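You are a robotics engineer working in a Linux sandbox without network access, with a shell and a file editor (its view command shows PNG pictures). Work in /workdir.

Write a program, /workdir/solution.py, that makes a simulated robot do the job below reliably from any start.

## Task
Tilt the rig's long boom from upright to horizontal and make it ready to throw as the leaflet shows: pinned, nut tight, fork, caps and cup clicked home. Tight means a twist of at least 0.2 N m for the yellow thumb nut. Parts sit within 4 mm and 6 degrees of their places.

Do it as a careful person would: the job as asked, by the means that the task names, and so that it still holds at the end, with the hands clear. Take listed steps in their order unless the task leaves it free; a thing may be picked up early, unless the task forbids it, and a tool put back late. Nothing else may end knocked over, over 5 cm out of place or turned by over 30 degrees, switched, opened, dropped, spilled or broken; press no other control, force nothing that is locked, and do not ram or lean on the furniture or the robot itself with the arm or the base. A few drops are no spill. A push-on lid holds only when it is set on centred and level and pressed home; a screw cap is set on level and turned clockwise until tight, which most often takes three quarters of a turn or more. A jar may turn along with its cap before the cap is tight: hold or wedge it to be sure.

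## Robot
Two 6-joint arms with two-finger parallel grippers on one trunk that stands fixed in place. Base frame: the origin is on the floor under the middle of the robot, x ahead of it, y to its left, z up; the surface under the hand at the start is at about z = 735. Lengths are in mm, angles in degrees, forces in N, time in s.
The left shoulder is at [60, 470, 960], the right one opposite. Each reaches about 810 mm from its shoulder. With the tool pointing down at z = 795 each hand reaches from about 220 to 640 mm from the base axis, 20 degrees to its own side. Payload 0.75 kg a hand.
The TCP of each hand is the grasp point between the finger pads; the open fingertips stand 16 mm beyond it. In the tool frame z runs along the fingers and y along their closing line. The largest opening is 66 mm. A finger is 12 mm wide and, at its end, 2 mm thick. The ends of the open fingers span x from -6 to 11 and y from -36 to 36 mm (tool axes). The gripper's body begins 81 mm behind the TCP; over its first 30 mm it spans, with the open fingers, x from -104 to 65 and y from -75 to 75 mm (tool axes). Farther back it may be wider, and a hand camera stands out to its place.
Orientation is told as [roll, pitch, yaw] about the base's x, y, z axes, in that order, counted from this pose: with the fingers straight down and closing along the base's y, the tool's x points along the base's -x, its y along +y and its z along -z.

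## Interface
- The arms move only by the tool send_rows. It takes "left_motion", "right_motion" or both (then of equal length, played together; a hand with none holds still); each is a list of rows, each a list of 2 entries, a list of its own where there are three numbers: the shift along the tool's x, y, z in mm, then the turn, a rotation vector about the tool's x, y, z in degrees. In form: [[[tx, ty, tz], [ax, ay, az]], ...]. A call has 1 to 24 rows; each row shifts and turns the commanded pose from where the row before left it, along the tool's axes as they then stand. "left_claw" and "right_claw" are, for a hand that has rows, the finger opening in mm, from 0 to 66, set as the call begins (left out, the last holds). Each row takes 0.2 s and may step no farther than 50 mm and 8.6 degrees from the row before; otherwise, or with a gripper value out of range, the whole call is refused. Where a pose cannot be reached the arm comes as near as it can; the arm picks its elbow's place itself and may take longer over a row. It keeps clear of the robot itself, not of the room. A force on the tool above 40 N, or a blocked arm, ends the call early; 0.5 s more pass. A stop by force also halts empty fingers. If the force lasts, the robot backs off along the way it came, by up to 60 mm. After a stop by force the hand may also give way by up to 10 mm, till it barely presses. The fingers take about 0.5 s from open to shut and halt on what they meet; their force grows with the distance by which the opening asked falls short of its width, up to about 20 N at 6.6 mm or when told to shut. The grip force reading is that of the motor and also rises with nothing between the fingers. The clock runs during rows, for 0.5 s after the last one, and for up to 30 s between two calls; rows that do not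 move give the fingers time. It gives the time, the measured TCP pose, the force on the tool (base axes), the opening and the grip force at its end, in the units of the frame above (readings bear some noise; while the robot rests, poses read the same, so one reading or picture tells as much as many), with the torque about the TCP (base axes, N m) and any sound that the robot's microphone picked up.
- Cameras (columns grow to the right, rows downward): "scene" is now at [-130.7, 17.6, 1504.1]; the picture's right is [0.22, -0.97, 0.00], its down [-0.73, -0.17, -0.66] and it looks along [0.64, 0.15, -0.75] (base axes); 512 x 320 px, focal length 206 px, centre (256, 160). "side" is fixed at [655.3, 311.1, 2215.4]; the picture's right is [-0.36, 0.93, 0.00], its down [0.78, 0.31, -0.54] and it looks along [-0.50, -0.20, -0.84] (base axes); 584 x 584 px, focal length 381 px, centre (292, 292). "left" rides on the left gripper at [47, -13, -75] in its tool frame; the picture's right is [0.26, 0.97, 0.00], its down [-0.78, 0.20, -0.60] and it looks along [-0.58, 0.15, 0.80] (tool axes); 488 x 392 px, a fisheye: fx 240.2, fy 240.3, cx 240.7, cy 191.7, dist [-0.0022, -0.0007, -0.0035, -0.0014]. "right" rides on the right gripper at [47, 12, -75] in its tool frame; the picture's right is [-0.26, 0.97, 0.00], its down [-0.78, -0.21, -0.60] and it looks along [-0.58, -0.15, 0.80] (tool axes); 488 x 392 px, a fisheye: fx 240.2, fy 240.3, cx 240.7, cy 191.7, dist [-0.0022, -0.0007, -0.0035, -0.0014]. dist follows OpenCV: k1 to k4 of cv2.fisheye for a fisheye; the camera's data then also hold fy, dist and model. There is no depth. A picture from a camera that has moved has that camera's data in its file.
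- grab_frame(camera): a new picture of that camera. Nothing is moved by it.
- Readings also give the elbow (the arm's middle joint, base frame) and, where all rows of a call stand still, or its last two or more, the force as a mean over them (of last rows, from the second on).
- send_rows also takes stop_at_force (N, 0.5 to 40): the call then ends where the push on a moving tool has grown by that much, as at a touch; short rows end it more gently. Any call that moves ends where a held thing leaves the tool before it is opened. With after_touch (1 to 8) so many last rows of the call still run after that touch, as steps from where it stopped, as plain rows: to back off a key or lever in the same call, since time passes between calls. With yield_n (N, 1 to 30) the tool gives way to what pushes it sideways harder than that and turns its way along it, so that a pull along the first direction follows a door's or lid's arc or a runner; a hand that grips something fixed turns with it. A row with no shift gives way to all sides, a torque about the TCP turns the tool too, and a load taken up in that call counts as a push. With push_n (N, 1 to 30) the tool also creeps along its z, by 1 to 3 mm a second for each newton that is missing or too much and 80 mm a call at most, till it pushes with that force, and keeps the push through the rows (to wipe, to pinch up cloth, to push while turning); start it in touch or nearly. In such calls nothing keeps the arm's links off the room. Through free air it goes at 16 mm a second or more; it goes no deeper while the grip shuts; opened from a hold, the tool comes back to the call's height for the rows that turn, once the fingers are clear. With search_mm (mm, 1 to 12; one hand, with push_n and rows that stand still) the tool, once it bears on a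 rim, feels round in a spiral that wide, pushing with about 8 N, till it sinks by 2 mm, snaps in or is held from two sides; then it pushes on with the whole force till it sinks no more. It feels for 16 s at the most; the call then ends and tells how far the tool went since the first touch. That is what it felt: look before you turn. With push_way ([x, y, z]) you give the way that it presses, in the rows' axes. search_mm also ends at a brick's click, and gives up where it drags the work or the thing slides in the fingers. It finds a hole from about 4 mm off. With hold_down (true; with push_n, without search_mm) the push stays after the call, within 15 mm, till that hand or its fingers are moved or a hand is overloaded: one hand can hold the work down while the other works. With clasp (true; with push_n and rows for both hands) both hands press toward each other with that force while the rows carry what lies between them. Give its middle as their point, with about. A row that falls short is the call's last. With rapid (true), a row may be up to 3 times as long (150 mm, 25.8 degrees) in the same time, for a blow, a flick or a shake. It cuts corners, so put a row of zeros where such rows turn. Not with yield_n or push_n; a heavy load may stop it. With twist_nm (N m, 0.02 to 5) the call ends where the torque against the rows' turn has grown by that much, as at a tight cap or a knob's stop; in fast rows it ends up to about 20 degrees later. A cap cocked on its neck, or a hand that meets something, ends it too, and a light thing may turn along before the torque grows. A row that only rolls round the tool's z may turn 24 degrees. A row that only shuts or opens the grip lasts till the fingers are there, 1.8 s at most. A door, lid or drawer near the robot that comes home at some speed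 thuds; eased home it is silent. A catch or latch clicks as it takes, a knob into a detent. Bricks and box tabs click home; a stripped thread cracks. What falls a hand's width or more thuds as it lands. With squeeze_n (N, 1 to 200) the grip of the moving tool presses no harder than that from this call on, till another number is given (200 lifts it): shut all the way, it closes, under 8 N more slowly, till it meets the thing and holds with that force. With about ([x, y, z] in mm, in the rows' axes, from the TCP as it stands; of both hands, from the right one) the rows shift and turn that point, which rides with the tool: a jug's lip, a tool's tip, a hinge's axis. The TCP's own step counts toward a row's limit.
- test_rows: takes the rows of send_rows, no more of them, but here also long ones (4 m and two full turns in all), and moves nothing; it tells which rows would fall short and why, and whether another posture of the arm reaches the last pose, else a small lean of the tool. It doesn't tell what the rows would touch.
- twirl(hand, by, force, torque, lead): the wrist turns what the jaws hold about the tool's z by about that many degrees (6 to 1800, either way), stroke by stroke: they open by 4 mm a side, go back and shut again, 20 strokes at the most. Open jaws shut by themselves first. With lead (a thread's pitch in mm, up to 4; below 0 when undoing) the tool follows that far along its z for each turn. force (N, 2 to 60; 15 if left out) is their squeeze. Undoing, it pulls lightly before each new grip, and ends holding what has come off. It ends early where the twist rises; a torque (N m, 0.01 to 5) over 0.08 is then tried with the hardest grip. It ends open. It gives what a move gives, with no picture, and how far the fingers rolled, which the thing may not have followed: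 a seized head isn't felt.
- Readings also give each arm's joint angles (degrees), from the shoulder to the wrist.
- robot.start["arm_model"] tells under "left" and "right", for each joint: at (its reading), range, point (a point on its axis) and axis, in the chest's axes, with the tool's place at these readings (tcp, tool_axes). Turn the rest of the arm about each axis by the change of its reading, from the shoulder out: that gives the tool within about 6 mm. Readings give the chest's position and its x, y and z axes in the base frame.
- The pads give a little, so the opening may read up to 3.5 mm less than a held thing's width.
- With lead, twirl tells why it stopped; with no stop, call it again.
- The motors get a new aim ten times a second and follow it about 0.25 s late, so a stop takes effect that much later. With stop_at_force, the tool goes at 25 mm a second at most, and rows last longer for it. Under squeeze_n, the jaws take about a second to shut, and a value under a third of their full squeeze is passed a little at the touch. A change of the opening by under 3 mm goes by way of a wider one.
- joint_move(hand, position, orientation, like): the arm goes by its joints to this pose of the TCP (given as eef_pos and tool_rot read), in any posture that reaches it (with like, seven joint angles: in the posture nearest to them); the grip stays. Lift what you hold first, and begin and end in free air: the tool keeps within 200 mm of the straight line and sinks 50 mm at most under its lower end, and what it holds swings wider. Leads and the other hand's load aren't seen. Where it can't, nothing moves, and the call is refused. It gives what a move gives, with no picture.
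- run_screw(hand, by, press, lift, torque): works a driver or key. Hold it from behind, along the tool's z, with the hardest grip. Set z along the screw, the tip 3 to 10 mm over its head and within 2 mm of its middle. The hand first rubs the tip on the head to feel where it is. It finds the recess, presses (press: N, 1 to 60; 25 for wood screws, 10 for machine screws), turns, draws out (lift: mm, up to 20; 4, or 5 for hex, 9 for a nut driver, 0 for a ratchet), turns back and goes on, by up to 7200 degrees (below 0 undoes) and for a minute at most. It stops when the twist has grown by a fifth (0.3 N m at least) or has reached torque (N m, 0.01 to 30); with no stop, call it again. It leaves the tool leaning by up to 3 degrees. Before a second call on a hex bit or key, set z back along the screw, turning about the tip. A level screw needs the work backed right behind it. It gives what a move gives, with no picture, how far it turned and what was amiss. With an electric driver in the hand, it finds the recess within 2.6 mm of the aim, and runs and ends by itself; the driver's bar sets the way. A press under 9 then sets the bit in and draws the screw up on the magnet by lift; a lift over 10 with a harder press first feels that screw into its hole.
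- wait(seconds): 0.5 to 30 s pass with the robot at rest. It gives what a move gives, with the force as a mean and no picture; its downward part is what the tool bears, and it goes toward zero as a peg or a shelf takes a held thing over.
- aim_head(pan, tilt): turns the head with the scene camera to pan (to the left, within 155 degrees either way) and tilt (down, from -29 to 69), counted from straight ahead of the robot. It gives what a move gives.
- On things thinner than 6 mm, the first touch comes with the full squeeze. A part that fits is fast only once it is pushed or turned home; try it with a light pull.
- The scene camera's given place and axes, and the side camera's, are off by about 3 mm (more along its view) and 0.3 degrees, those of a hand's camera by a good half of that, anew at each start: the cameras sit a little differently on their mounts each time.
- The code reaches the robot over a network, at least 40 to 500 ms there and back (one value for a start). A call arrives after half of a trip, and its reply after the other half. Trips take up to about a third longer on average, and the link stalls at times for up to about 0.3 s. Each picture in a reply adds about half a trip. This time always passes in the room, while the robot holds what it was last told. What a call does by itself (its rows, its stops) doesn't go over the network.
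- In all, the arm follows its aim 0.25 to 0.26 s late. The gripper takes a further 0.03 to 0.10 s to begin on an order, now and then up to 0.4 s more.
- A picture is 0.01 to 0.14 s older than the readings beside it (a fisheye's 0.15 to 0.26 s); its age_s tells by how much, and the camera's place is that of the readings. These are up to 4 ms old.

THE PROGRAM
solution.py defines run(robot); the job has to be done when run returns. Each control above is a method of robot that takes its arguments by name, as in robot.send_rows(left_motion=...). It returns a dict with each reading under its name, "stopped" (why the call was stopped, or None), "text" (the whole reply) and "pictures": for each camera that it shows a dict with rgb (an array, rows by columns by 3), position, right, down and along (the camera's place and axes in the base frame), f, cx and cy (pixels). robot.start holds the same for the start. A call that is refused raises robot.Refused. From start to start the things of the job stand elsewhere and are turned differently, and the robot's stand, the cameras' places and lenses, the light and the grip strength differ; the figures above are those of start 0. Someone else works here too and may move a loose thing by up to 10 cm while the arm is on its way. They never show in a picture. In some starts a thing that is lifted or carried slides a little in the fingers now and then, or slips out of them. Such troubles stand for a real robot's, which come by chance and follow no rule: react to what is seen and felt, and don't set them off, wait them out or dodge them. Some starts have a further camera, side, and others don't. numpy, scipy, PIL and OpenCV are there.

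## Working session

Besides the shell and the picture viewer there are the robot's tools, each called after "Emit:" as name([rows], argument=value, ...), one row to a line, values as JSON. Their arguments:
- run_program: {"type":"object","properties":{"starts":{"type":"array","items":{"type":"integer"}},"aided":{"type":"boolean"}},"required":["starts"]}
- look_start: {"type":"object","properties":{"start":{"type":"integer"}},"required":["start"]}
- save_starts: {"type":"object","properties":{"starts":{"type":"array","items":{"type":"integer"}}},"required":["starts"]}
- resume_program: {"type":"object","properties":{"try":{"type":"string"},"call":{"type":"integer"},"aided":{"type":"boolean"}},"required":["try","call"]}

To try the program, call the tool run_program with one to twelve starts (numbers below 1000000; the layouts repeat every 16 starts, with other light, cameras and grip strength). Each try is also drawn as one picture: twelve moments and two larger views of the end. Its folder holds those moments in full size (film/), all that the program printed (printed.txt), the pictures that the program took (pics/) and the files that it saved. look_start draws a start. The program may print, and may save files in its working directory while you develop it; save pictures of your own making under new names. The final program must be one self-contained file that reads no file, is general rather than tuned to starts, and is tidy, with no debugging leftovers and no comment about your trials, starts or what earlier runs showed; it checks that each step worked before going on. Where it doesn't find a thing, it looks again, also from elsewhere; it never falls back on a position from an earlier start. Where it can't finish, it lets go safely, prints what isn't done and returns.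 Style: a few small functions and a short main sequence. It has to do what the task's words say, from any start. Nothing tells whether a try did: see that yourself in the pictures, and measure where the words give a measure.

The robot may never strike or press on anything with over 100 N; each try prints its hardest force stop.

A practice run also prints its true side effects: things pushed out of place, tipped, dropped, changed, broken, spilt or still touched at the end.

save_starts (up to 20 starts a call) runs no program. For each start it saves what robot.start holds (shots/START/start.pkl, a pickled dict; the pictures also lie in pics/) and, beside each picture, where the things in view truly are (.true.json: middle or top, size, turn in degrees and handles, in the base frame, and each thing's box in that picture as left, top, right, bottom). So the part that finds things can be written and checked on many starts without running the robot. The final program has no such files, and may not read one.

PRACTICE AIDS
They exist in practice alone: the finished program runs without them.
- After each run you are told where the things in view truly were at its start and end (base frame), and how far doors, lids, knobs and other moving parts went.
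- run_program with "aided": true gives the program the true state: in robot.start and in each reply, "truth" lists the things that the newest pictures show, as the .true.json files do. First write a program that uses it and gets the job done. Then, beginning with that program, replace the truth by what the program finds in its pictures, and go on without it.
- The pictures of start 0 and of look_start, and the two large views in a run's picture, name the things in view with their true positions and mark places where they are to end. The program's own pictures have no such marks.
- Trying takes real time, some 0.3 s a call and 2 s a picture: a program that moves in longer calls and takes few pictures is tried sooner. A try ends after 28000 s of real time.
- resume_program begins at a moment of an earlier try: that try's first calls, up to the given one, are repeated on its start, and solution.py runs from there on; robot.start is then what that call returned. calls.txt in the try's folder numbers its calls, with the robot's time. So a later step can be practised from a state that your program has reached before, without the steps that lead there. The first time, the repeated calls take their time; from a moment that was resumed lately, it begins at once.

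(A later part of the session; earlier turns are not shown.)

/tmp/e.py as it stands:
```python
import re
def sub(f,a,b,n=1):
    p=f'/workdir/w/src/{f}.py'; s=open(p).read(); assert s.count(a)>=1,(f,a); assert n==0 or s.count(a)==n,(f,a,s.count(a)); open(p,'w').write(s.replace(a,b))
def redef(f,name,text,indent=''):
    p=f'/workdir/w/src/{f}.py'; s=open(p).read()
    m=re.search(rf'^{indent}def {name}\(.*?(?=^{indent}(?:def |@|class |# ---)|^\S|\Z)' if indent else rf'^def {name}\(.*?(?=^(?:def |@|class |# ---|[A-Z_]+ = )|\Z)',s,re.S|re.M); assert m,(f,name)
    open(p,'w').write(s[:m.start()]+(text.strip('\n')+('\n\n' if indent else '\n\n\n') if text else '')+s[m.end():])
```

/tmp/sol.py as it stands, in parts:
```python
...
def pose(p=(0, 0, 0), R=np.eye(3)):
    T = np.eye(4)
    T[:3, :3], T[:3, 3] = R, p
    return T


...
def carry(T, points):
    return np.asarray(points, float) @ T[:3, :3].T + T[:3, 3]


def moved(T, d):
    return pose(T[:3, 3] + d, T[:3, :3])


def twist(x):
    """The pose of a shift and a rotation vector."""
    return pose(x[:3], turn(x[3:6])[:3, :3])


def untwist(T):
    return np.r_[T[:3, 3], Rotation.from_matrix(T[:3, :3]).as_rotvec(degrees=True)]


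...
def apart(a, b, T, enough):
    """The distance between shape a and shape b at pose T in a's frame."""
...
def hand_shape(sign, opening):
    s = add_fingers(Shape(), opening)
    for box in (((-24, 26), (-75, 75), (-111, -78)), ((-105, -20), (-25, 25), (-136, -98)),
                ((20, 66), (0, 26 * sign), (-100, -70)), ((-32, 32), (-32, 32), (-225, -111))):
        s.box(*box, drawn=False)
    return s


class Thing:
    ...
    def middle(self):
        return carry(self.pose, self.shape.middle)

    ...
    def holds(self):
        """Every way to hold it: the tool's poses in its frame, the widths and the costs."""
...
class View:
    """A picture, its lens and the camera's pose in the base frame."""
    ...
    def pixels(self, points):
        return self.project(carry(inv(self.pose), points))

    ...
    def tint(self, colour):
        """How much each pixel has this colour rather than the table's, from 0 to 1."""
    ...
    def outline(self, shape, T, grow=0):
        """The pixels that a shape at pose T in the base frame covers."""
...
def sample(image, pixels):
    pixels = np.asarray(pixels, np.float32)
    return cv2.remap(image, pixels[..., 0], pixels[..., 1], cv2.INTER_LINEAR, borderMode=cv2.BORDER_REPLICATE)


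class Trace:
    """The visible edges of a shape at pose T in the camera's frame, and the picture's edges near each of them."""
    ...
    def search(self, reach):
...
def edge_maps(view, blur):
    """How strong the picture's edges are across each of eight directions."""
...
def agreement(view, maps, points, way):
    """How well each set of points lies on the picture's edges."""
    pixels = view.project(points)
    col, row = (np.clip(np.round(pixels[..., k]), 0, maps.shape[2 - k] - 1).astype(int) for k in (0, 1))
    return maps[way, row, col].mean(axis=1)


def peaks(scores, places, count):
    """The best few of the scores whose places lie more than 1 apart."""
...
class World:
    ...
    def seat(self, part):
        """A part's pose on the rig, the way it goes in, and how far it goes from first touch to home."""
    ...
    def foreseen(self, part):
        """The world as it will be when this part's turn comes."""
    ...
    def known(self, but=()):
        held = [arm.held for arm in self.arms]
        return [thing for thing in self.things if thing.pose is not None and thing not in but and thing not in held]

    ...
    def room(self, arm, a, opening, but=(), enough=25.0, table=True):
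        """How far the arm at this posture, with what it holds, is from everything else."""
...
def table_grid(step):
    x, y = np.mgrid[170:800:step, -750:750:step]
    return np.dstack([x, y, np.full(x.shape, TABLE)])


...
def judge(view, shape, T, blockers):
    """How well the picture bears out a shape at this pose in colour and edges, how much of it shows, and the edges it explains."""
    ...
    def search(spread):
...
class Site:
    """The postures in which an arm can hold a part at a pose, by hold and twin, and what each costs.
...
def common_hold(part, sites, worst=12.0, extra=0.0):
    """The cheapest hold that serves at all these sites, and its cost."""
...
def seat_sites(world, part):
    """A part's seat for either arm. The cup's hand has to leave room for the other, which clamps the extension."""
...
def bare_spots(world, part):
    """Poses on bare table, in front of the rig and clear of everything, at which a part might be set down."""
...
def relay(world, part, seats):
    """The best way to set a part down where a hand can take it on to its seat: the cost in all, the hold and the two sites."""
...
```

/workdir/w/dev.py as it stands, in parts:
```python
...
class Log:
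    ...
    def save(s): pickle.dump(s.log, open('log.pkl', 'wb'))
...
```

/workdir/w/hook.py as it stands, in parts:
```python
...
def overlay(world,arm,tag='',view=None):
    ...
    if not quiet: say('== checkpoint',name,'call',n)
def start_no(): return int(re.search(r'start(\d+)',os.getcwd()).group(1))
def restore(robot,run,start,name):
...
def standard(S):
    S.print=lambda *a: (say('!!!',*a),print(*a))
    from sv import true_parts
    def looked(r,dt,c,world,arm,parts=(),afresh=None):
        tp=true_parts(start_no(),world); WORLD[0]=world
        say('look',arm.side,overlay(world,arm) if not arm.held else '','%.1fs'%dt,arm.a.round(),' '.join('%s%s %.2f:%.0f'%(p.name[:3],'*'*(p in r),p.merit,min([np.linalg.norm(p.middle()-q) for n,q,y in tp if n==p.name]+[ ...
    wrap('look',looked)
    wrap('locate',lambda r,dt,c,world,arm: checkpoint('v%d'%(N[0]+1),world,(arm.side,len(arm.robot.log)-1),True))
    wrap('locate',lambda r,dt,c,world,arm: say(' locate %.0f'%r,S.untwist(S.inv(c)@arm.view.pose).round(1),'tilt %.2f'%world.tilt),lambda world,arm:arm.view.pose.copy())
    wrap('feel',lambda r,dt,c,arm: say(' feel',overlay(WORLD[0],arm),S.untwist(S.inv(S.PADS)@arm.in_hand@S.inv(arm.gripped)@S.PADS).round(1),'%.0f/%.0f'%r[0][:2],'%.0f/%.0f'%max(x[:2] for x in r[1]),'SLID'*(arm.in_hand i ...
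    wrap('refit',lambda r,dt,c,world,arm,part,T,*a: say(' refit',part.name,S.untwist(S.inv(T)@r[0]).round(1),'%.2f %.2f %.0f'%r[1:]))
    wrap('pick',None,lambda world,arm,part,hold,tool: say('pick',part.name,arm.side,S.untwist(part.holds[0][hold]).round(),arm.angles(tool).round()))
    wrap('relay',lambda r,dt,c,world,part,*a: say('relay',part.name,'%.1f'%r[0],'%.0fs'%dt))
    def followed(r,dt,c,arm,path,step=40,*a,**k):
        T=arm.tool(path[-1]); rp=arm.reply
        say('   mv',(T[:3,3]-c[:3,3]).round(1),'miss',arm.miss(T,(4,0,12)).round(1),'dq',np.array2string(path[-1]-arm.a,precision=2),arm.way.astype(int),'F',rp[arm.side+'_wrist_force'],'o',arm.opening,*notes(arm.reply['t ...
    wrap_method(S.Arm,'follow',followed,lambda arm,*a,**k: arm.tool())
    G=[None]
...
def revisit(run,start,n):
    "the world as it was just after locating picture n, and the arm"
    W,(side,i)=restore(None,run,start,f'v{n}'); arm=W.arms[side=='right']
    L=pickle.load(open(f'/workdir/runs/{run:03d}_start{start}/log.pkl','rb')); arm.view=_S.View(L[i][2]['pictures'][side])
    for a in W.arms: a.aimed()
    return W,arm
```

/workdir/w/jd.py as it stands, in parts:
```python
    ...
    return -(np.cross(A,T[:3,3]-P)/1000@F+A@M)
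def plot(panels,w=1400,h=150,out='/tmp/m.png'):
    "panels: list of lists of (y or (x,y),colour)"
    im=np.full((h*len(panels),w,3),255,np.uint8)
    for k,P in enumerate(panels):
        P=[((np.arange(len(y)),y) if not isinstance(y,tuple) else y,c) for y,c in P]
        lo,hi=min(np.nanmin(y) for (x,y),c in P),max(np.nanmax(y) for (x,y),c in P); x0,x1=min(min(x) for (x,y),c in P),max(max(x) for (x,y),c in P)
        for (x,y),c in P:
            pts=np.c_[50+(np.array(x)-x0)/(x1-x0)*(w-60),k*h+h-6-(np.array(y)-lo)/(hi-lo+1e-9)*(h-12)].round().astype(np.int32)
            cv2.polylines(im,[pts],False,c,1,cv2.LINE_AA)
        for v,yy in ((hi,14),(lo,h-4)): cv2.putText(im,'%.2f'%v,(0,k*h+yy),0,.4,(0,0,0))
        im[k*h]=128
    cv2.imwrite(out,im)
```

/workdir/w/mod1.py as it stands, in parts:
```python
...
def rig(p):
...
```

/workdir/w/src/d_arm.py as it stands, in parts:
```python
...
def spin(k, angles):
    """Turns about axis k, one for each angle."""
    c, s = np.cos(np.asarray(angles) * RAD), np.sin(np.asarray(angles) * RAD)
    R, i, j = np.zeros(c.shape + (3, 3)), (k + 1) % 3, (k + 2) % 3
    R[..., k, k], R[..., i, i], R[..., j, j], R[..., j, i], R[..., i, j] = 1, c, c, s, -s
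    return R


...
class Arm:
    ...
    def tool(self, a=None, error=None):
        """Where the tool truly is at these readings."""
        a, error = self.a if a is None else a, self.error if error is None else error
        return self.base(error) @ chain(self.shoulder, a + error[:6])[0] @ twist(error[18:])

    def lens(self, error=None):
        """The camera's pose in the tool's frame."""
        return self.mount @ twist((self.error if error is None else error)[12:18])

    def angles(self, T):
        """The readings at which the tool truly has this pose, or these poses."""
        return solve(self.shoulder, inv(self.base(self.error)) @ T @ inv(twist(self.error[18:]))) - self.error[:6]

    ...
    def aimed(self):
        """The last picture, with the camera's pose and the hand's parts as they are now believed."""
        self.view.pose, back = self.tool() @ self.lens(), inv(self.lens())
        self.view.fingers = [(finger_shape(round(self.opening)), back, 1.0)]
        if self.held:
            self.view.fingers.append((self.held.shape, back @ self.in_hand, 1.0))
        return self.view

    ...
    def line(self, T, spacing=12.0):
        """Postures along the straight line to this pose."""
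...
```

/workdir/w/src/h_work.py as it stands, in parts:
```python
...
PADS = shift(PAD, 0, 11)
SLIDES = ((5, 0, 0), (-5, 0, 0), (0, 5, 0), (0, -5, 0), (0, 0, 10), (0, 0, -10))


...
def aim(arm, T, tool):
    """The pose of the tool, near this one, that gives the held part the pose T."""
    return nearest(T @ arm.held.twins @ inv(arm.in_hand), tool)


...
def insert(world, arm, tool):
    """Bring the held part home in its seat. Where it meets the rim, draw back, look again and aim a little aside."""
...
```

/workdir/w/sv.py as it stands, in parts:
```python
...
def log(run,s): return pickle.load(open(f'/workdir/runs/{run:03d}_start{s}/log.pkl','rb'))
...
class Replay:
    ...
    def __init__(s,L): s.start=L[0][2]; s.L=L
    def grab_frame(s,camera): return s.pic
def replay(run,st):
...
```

```bash
cd /workdir/w; cp -r src /tmp/src_027; cat > /tmp/x.py <<'E'
import sys; sys.path.insert(0,'/tmp')
from e import *
sub('h_work','''SLIDES = ((5, 0, 0), (-5, 0, 0), (0, 5, 0), (0, -5, 0), (0, 0, 10), (0, 0, -10))
''','''SLIDES = np.array(list(itertools.product(np.arange(-18, 19, 1.5), [0], np.arange(-18, 19, 1.5), [0], range(-24, 25, 4), [0])))
''')
redef('h_work','feel','''
def slides(view, shape, T, pads):
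    """Slides along the pads, best first, that lay a shape at pose T on the picture's edges. Both poses are in the camera's frame."""
    trace = Trace(view, shape, T, reach=0)
    if trace.weight.sum() < 1:
        return []
    points, way = few([trace], [inv(pads) @ T], 120)
    slid = points @ np.swapaxes(spin(1, SLIDES[:, 4]), 1, 2) + SLIDES[:, None, :3]
    scores = agreement(view, edge_maps(view, 2), slid @ pads[:3, :3].T + pads[:3, 3], way) * (1 - np.linalg.norm(SLIDES, axis=1) / 80)
    return SLIDES[peaks(scores, SLIDES / [5, 1, 5, 1, 12, 1], 7)]


def feel(arm):
    """Find in the last picture how the held part sits between the fingers, where it may have slid."""
    view, back, shape = copy.copy(arm.view), inv(arm.lens()), arm.held.shape
    view.fingers = view.fingers[:1]
    view.__dict__.pop("free", None)
    slid = lambda x, start: PADS @ twist(x) @ inv(PADS) @ start

    def fitted(start, spreads, reaches):
        T = slid(fit([(view, shape, lambda x: back @ slid(x, start), lambda x: [])], spreads, reaches=reaches)[0], start)
        covered = view.outline(shape, view.pose @ back @ T) & view.free
        return judge(view, shape, view.pose @ back @ T, [])[2], np.sum(view.tint(shape.colour)[covered] - 0.5), T

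    firm = fitted(arm.gripped, (1.2, 0.5, 1.2, 1.5, 2, 1.5), (8, 5, 3, 2))
    starts = [arm.in_hand] + [slid(x, arm.gripped) for x in slides(view, shape, back @ arm.gripped, back @ PADS)]
    others = [fitted(start, (4, 0.5, 4, 1.5, 8, 1.5), (10, 6, 3, 2)) for start in starts]
    likelier = [one for one in others if one[0] > 1.25 * firm[0] + 3 and one[1] > firm[1]]
    arm.in_hand = max(likelier, key=lambda one: one[0] + one[1] / 30, default=firm)[2]
    arm.aimed()
    return firm, others
''')
E
python - < /tmp/x.py
cat > /tmp/f.py <<'E'
from hook import *
import h_work as S, hook
from sv import *
os.makedirs('/tmp/fo',exist_ok=True); os.chdir('/tmp/fo')
for r,s,n in [(27,30,43),(27,30,44),(27,30,46),(24,11,14),(24,15,41),(24,5,38),(24,14,60),(23,0,29),(24,11,90),(27,23,68),(25,16,41),(24,15,52)]:
    try: W,arm=revisit(r,s,n)
    except Exception as e: print(r,s,n,repr(e)); continue
    t=time.time(); f,o=S.feel(arm); d=lambda T: untwist(inv(S.PADS)@T@inv(arm.gripped)@S.PADS)[[0,2,4]].round(1)
    print(r,s,n,arm.held.name,'%.1fs'%(time.time()-t),'->',d(arm.in_hand),'| firm',d(f[2]),'%.0f/%.0f'%f[:2],*['%s %.0f/%.0f'%(d(x[2]),*x[:2]) for x in sorted(o,key=lambda x:-x[0])[:3]])
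    overlay(W,arm)
from PIL import Image
ims=[np.array(Image.open(f).resize((586,470))) for f in sorted(glob.glob('o*.jpg'))]
while len(ims)%3: ims.append(ims[0]*0)
Image.fromarray(np.vstack([np.hstack(ims[i:i+3]) for i in range(0,len(ims),3)])).save('/tmp/m.png')
E
rm -rf /tmp/fo; python - < /tmp/f.py
```

```text
Traceback (most recent call last):
  File "<stdin>", line 8, in <module>
AttributeError: module 'f_see' has no attribute 'feel'
```

View /tmp/m.png

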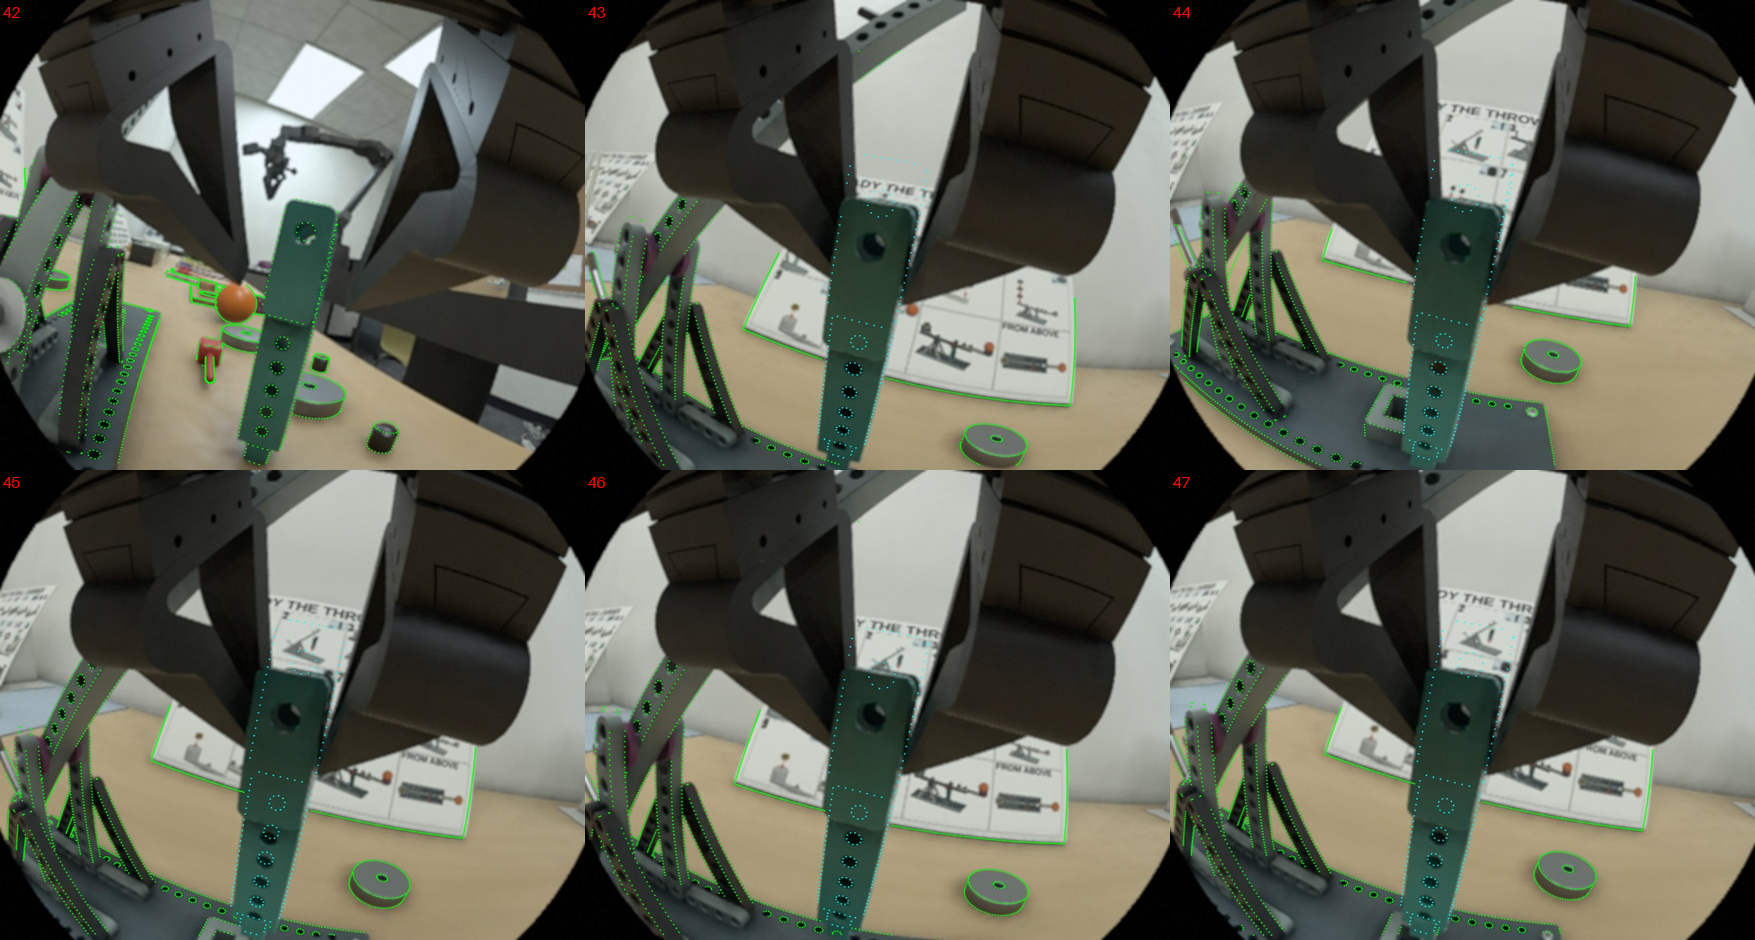

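```bash
cd /workdir/w; sed -i 's/^from sv import \*/from sv import *\nimport h_work as S/' /tmp/f.py; rm -rf /tmp/fo; python - < /tmp/f.py
```

```text
27 30 43 fork 1.1s -> [ 10.8   5.  -16.3] | firm [  3.7  -3.2 -15.8] 26/3164 [ 10.8   5.  -16.3] 71/3804 [ 10.8   5.  -16.3] 70/3805 [ 10.8   5.  -16.3] 70/3808
27 30 44 fork 1.0s -> [ 10.7   5.1 -16. ] | firm [  3.6  -4.5 -15.2] 16/3639 [ 10.7   5.  -16.3] 61/4353 [ 10.7   5.1 -16. ] 60/4379 [ 10.7   5.2 -16. ] 59/4379
27 30 46 fork 1.0s -> [ 10.7   5.2 -16.1] | firm [  2.2   0.5 -10.5] 7/3473 [ 10.7   5.2 -16.1] 67/4214 [ 10.7   5.  -16.4] 64/4175 [ 10.8   5.  -16.4] 64/4172
24 11 14 fork 1.1s -> [ 1.7  6.1 -2.1] | firm [ 0.  -3.6 -4.7] 16/2972 [ 1.7  6.1 -2.1] 52/3008 [ 2.4  7.9 -4.2] 22/3020 [ 3.   0.1 -1.9] 18/2898
24 15 41 pin 1.1s -> [ 2.4 -1.2 24. ] | firm [1.2 1.2 1.5] 0/649 [ 2.4 -1.2 24. ] 11/812 [ 0.4  3.7 14.8] 10/824 [ 0.5  3.6 14.8] 10/823
24 5 38 cap 1.0s -> [-1.7  3.6 11.4] | firm [-0.9  1.6  0.3] 2/345 [-1.7  3.6 11.4] 7/375 [-2.2  4.6  9.9] 6/378 [-1.9  3.9 11.4] 6/376
24 14 60 cup 1.2s -> [ 1.3  0.6 11.9] | firm [ 1.3  0.6 11.9] 67/4998 [ 1.8  0.3 13.7] 71/5000 [ 1.8  0.3 13.6] 71/4997 [ 1.8  0.3 13.6] 71/4996
23 0 29 cap 0.8s -> [-3.4  6.  -2.7] | firm [-1.6  2.2 -0. ] 4/361 [-3.4  6.  -2.7] 9/386 [-3.3  5.8 -2.9] 9/385 [-3.3  6.1 -7.4] 9/383
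24 11 90 nut 0.8s -> [-0.3  3.8 -3.1] | firm [-0.3  3.8 -3.1] 2/1116 [-1.8  6.5 -4.4] 4/1140 [ -2.    5.4 -16.1] 4/1142 [-1.3  5.8 -2.3] 4/1133
27 23 68 disc 1.0s -> [-1.5  4.5  1.3] | firm [-1.5  4.5  1.3] 38/5249 [-1.7  4.9  0.9] 38/5234 [-1.7  4.8  0.9] 38/5235 [-1.6  4.7  1.3] 38/5237
25 16 41 cap 1.0s -> [-2.4  2.7  0.6] | firm [-2.4  2.7  0.6] 6/445 [-4.   6.2 -7.2] 9/471 [-3.7  5.8 -8.1] 9/466 [-3.6  5.   6.3] 9/474
24 15 52 extension 1.1s -> [ 0.6  2.7 -0.1] | firm [ 0.6  2.7 -0.1] 62/2902 [0.5 3.  0.1] 62/2904 [0.4 3.1 0.3] 62/2902 [0.5 2.9 0. ] 62/2904
```

View /tmp/m.png

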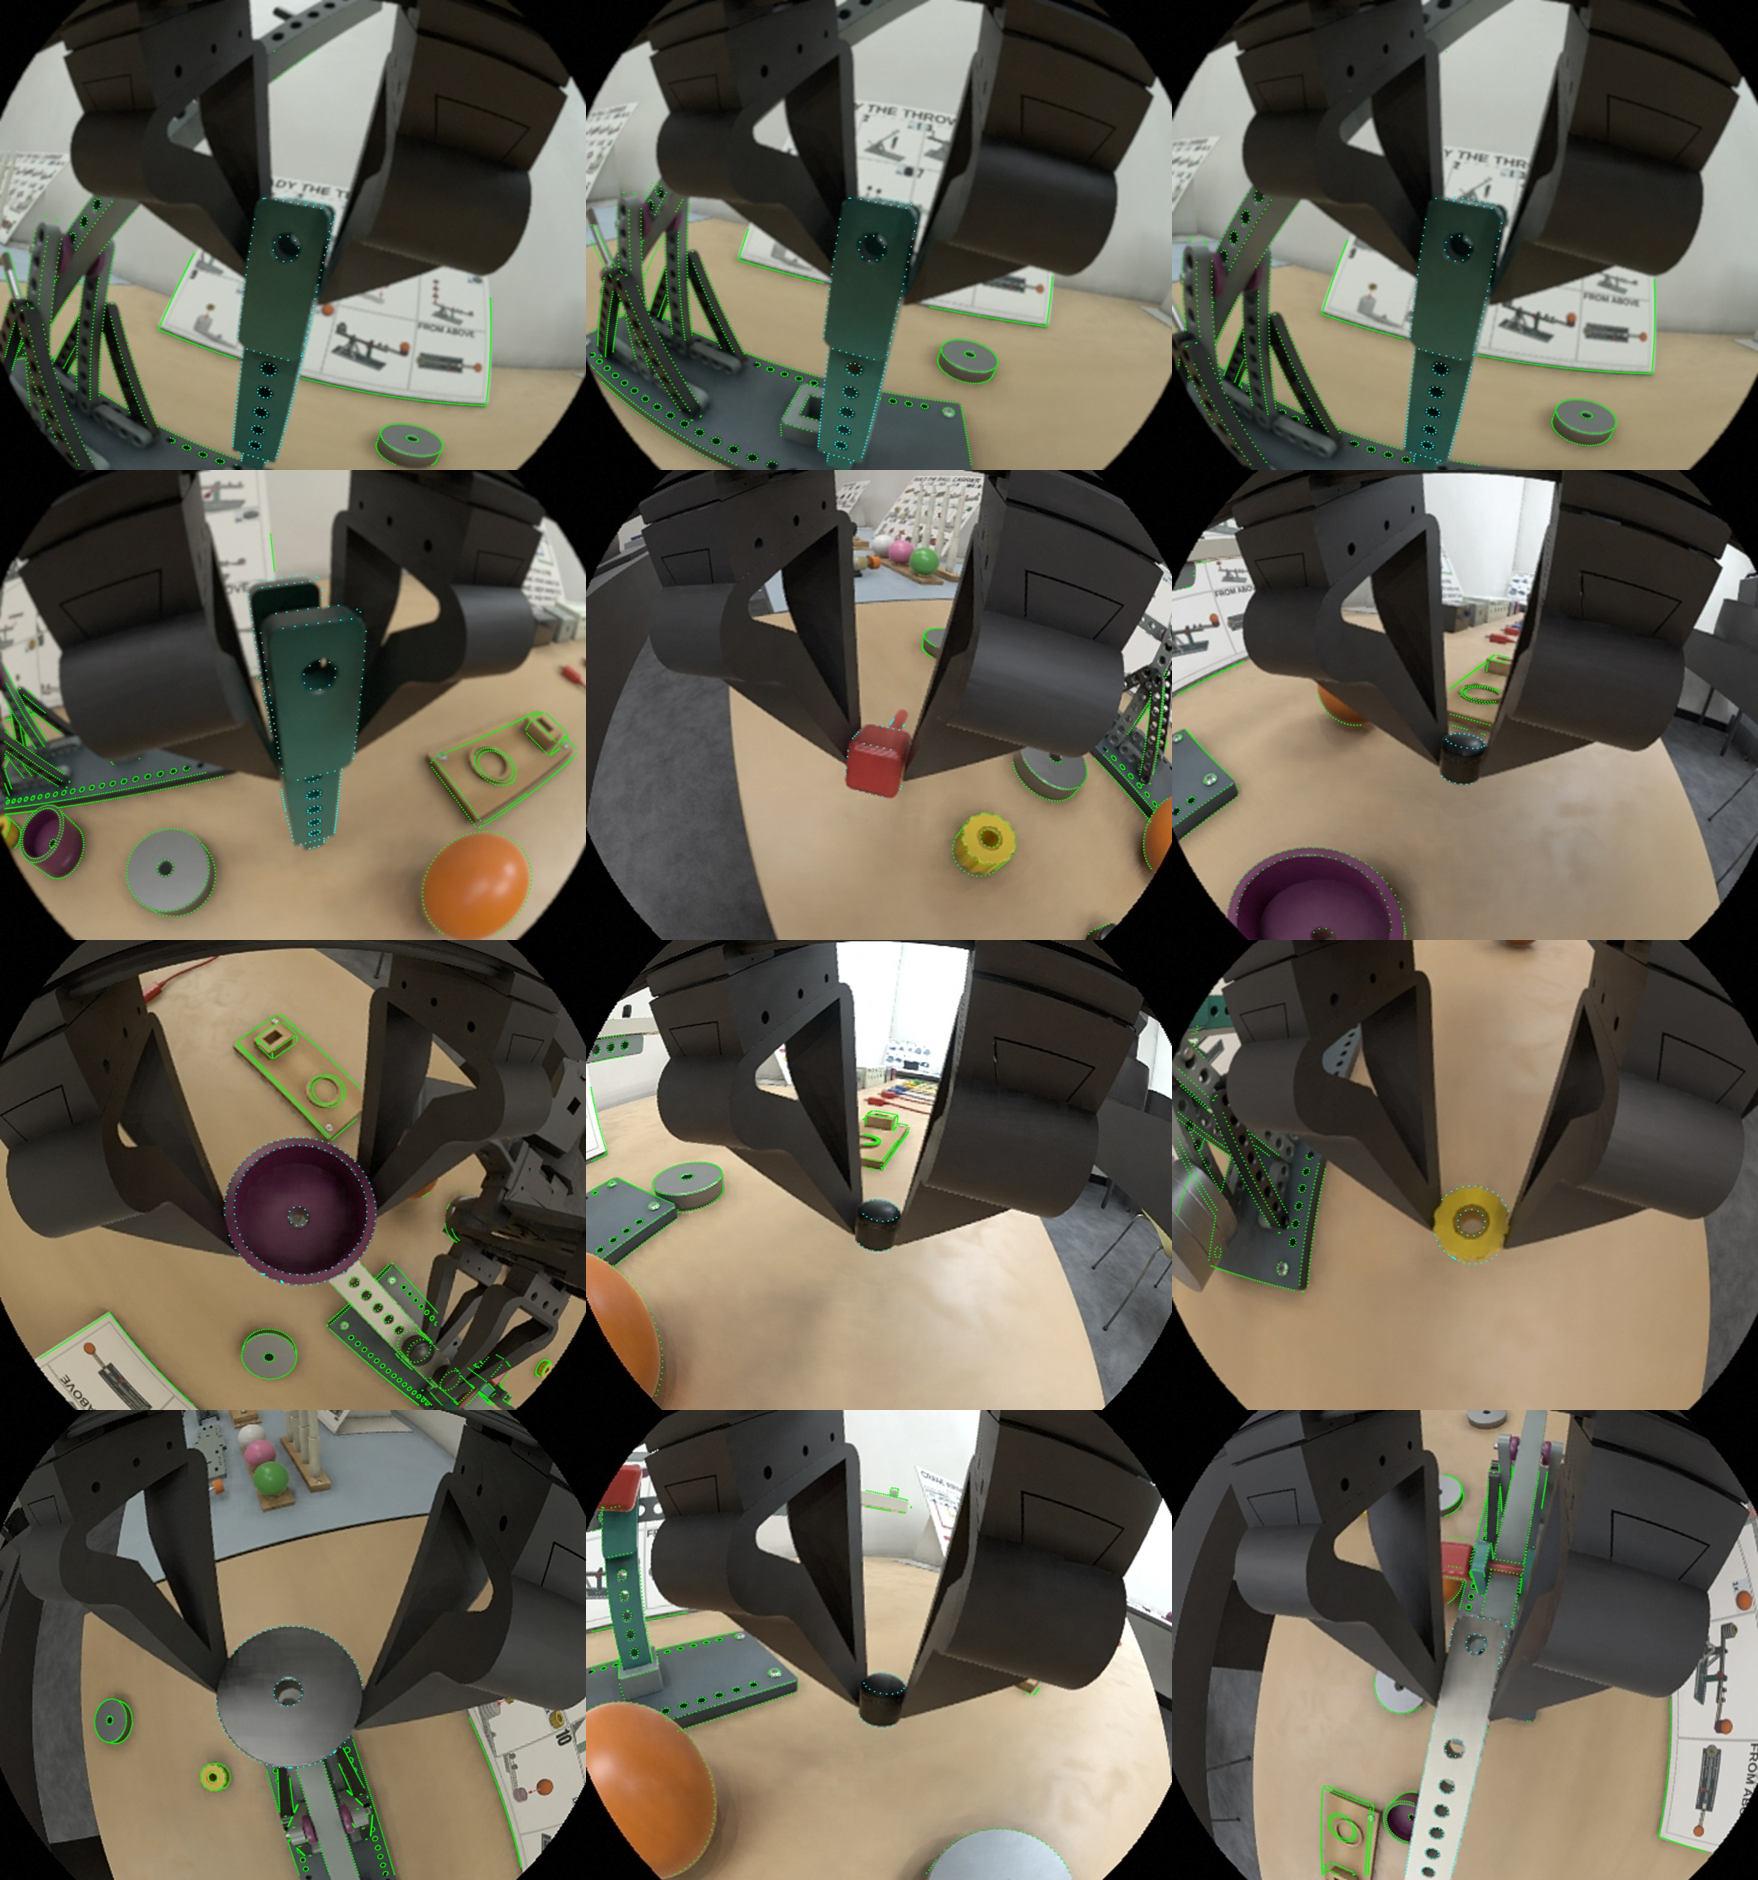

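```bash
cd /workdir/w; cat > /tmp/x.py <<'E'
from hook import *
from sv import *
import h_work as S
W,_=restore(None,27,30,'mount0')
for a in W.arms: a.aimed()
print([(p.name,p.middle().round()) for p in W.parts], W.leaflet.pose[:3,3], W.rig.pose[:3,3])
d=max(W.parts[6:9],key=lambda p:p.middle()[0])
for a in W.arms:
    s=Site(W,a,d,d.pose); print(a.side,np.isfinite(s.costs).sum(),np.sort(s.costs.ravel())[:8],common_hold(d,[s]))
    for k in np.argwhere(s.checked)[:12]:
        T=s.tools[tuple(k)]; q=a.angles(T); print('  ',k,untwist(d.holds[0][k[0]]).round(),q.round(),[(t.name,round(apart(hand_shape(a.sign,66),t.shape,inv(T)@t.pose,10),1)) for t in W.known([d]) if apart(hand_shape(a.sign,66),t.shape,inv(T)@t.pose,10)<10],s.costs[tuple(k)])
L=W.foreseen(d); print(relay(W,d,seat_sites(L,d))[:2])
W,arm=revisit(27,30,43); S.feel(arm); seat,way,length=W.seat(arm.held); tool=S.aim(arm,seat,arm.tool())
print([W.room(arm,arm.angles(moved(tool,-way*b)),arm.opening,[arm.held],table=False) for b in (0,21,33)])
E
python - < /tmp/x.py; cd ..; for r in runs/02[3-7]_start*; do awk '/^#####/{p=$3} /^    n .*heard: snap/{printf "%s:%s ", p, $(NF-2)}' $r/trace.txt; done | tr ' ' '\n' | sort | uniq -c | tr '\n' ' '
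```

```text
[('fork', array([511.,  76., 802.])), ('pin', array([425., 105., 744.])), ('extension', array([ 418., -336.,  744.])), ('cap', array([322.,  76., 742.])), ('cap', array([342., 197., 742.])), ('cup', array([ 322., -165.,  747.])), ('disc', array([362., 136., 741.])), ('disc', array([381.,  22., 741.])), ('disc', array([611., -24., 741.])), ('nut', array([405., 322., 742.])), ('ball', array([381., -58., 761.]))] [728.9  51.8 735. ] [511.6 176.2 735. ]
left 0 [inf inf inf inf inf inf inf inf] (None, inf)
right 4 [0.4 0.6 2.2 2.7 inf inf inf inf] (np.int64(63), np.float64(1.3869833521164716))
   [63 13] [  12.    0.   13.   -0. -135.   -0.] [  45.   66.   51.  -44.   29. -119.] [] 0.48698335211647154
(inf, None)
[np.float64(-15.239998463734665), np.float64(-9.031436245057975), np.float64(-0.3192805706375026)]
      1 :10       4 cap:10       1 cap:11       3 cap:12       3 cap:14       1 cap:6       1 cap:7       2 cap:8       5 cap:9       1 cup:10       2 cup:11       1 cup:7       1 cup:9       1 fork:3       1 fork:4       2 fork:5       2 fork:6 
```

```bash
cd /workdir/w; cat > /tmp/x.py <<'E'
from hook import *
from sv import *
import h_work as S
W,_=restore(None,27,30,'mount0')
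for a in W.arms: a.aimed()
d=max(W.parts[6:9],key=lambda p:p.middle()[0])
sp=list(bare_spots(W,d)); print(len(sp))
print(sorted(set(tuple(T[:2,3].round().astype(int).tolist()) for T in sp)))
st=Site(W,W.arms[1],d,d.pose)
for T in sp[:14]:
    g=Site(W,W.arms[1],d,T,spare=12); print(T[:2,3],np.isfinite(g.costs[63]).sum(),g.costs[63].min(),common_hold(d,(st,g)))
print(W.zone.round(2), W.holder.pose[:3,3])
E
python - < /tmp/x.py
```

```text
30
[(320, 255), (320, 270), (320, 285), (320, 300), (320, 315), (335, 270), (335, 285), (335, 300), (335, 315), (350, 270), (365, 255), (380, 255), (395, 240), (410, 210), (410, 225), (410, 240)]
[320. 270.] 0 inf (None, inf)
[335. 285.] 0 inf (None, inf)
[320. 300.] 0 inf (None, inf)
[410. 240.] 0 inf (None, inf)
[335. 300.] 0 inf (None, inf)
[380. 255.] 0 inf (None, inf)
[380. 255.] 0 inf (None, inf)
[335. 315.] 0 inf (None, inf)
[395. 240.] 0 inf (None, inf)
[350. 270.] 0 inf (None, inf)
[320. 315.] 0 inf (None, inf)
[335. 285.] 0 inf (None, inf)
[320. 300.] 0 inf (None, inf)
[320. 285.] 0 inf (None, inf)
[[   1.    -0.  -795. ]
 [   0.     1.  -470. ]
 [  -0.    -1.  -750. ]
 [   0.9   -0.4 -936.4]
 [  -1.     0.   250. ]
 [  -0.7    0.7 -148.5]
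 [  -1.     0.1  233.6]] [ 403.4 -202.6  735. ]
```

```bash
cd /workdir/w; cat > /tmp/x.py <<'E'
from hook import *
from sv import *
import h_work as S
from PIL import Image
ims=[]; FIX={}
for s in range(16):
    f=[f for f in sorted(glob.glob('/workdir/runs/*/cp_mount0.pkl')) if int(re.search(r'start(\d+)',f)[1])%16==s]
    if not f: print(s,'none'); continue
    run,st=map(int,re.search(r'(\d+)_start(\d+)',f[-1]).groups())
    try: W,_=restore(None,run,st,'mount0')
    except Exception as e: print(s,e); continue
    FIX[s]=(W.rig.pose,W.leaflet.pose,W.holder.pose,W.zone)
    v=View([r for n,k,r in log(run,st) if 'scene' in r.get('pictures',{}) and n=='grab_frame'][0]['pictures']['scene'])
    g=table_grid(3); top=sample(v.rgb,v.pixels(g))[::-1,::-1].clip(0,255).astype(np.uint8).copy()
    P=lambda p:(int((750-p[1])/3),int((800-p[0])/3))
    for y in (-450,-520): cv2.line(top,P(carry(W.rig.pose,(-300,y,0))),P(carry(W.rig.pose,(100,y,0))),(255,0,0))
    cv2.line(top,P(carry(W.rig.pose,(-80,-450,0))),P(carry(W.rig.pose,(-80,300,0))),(255,0,0))
    for y in(330,-330): cv2.line(top,P((200,y)),P((500,y)),(0,0,255))
    cv2.putText(top,str(s),(5,20),0,.7,(255,255,0),2); ims.append(top)
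    print(s,run,st,None if W.leaflet.pose is None else W.leaflet.pose[:2,3].round(),None if W.holder.pose is None else W.holder.pose[:2,3].round(),end=' | ')
pickle.dump(FIX,open('fix.pkl','wb'))
while len(ims)%3: ims.append(ims[0]*0)
Image.fromarray(np.vstack([np.hstack(ims[i:i+3]) for i in range(0,len(ims),3)])).save('/tmp/m.png')
E
python - < /tmp/x.py
```

```text
0 25 16 [662.  66.] [ 406. -305.] | 1 23 1 [ 660. -166.] [ 397. -297.] | 2 27 18 [721. 138.] [ 446. -246.] | 3 none
4 none
5 27 21 [703. -16.] [ 454. -200.] | 6 none
7 27 23 [685.  -3.] [ 396. -252.] | 8 23 8 [617.  64.] [ 355. -245.] | 9 23 9 [624. -86.] [ 397. -202.] | 10 25 26 [689. 143.] [ 444. -195.] | 11 25 27 [607. 188.] [ 395. -151.] | 12 23 12 [640.  23.] [ 401. -300.] | 13 23 13 [569.   8.] [ 346. -304.] | 14 27 30 [729.  52.] [ 403. -203.] | 15 24 15 [658.  94.] [ 394. -204.] | 
```

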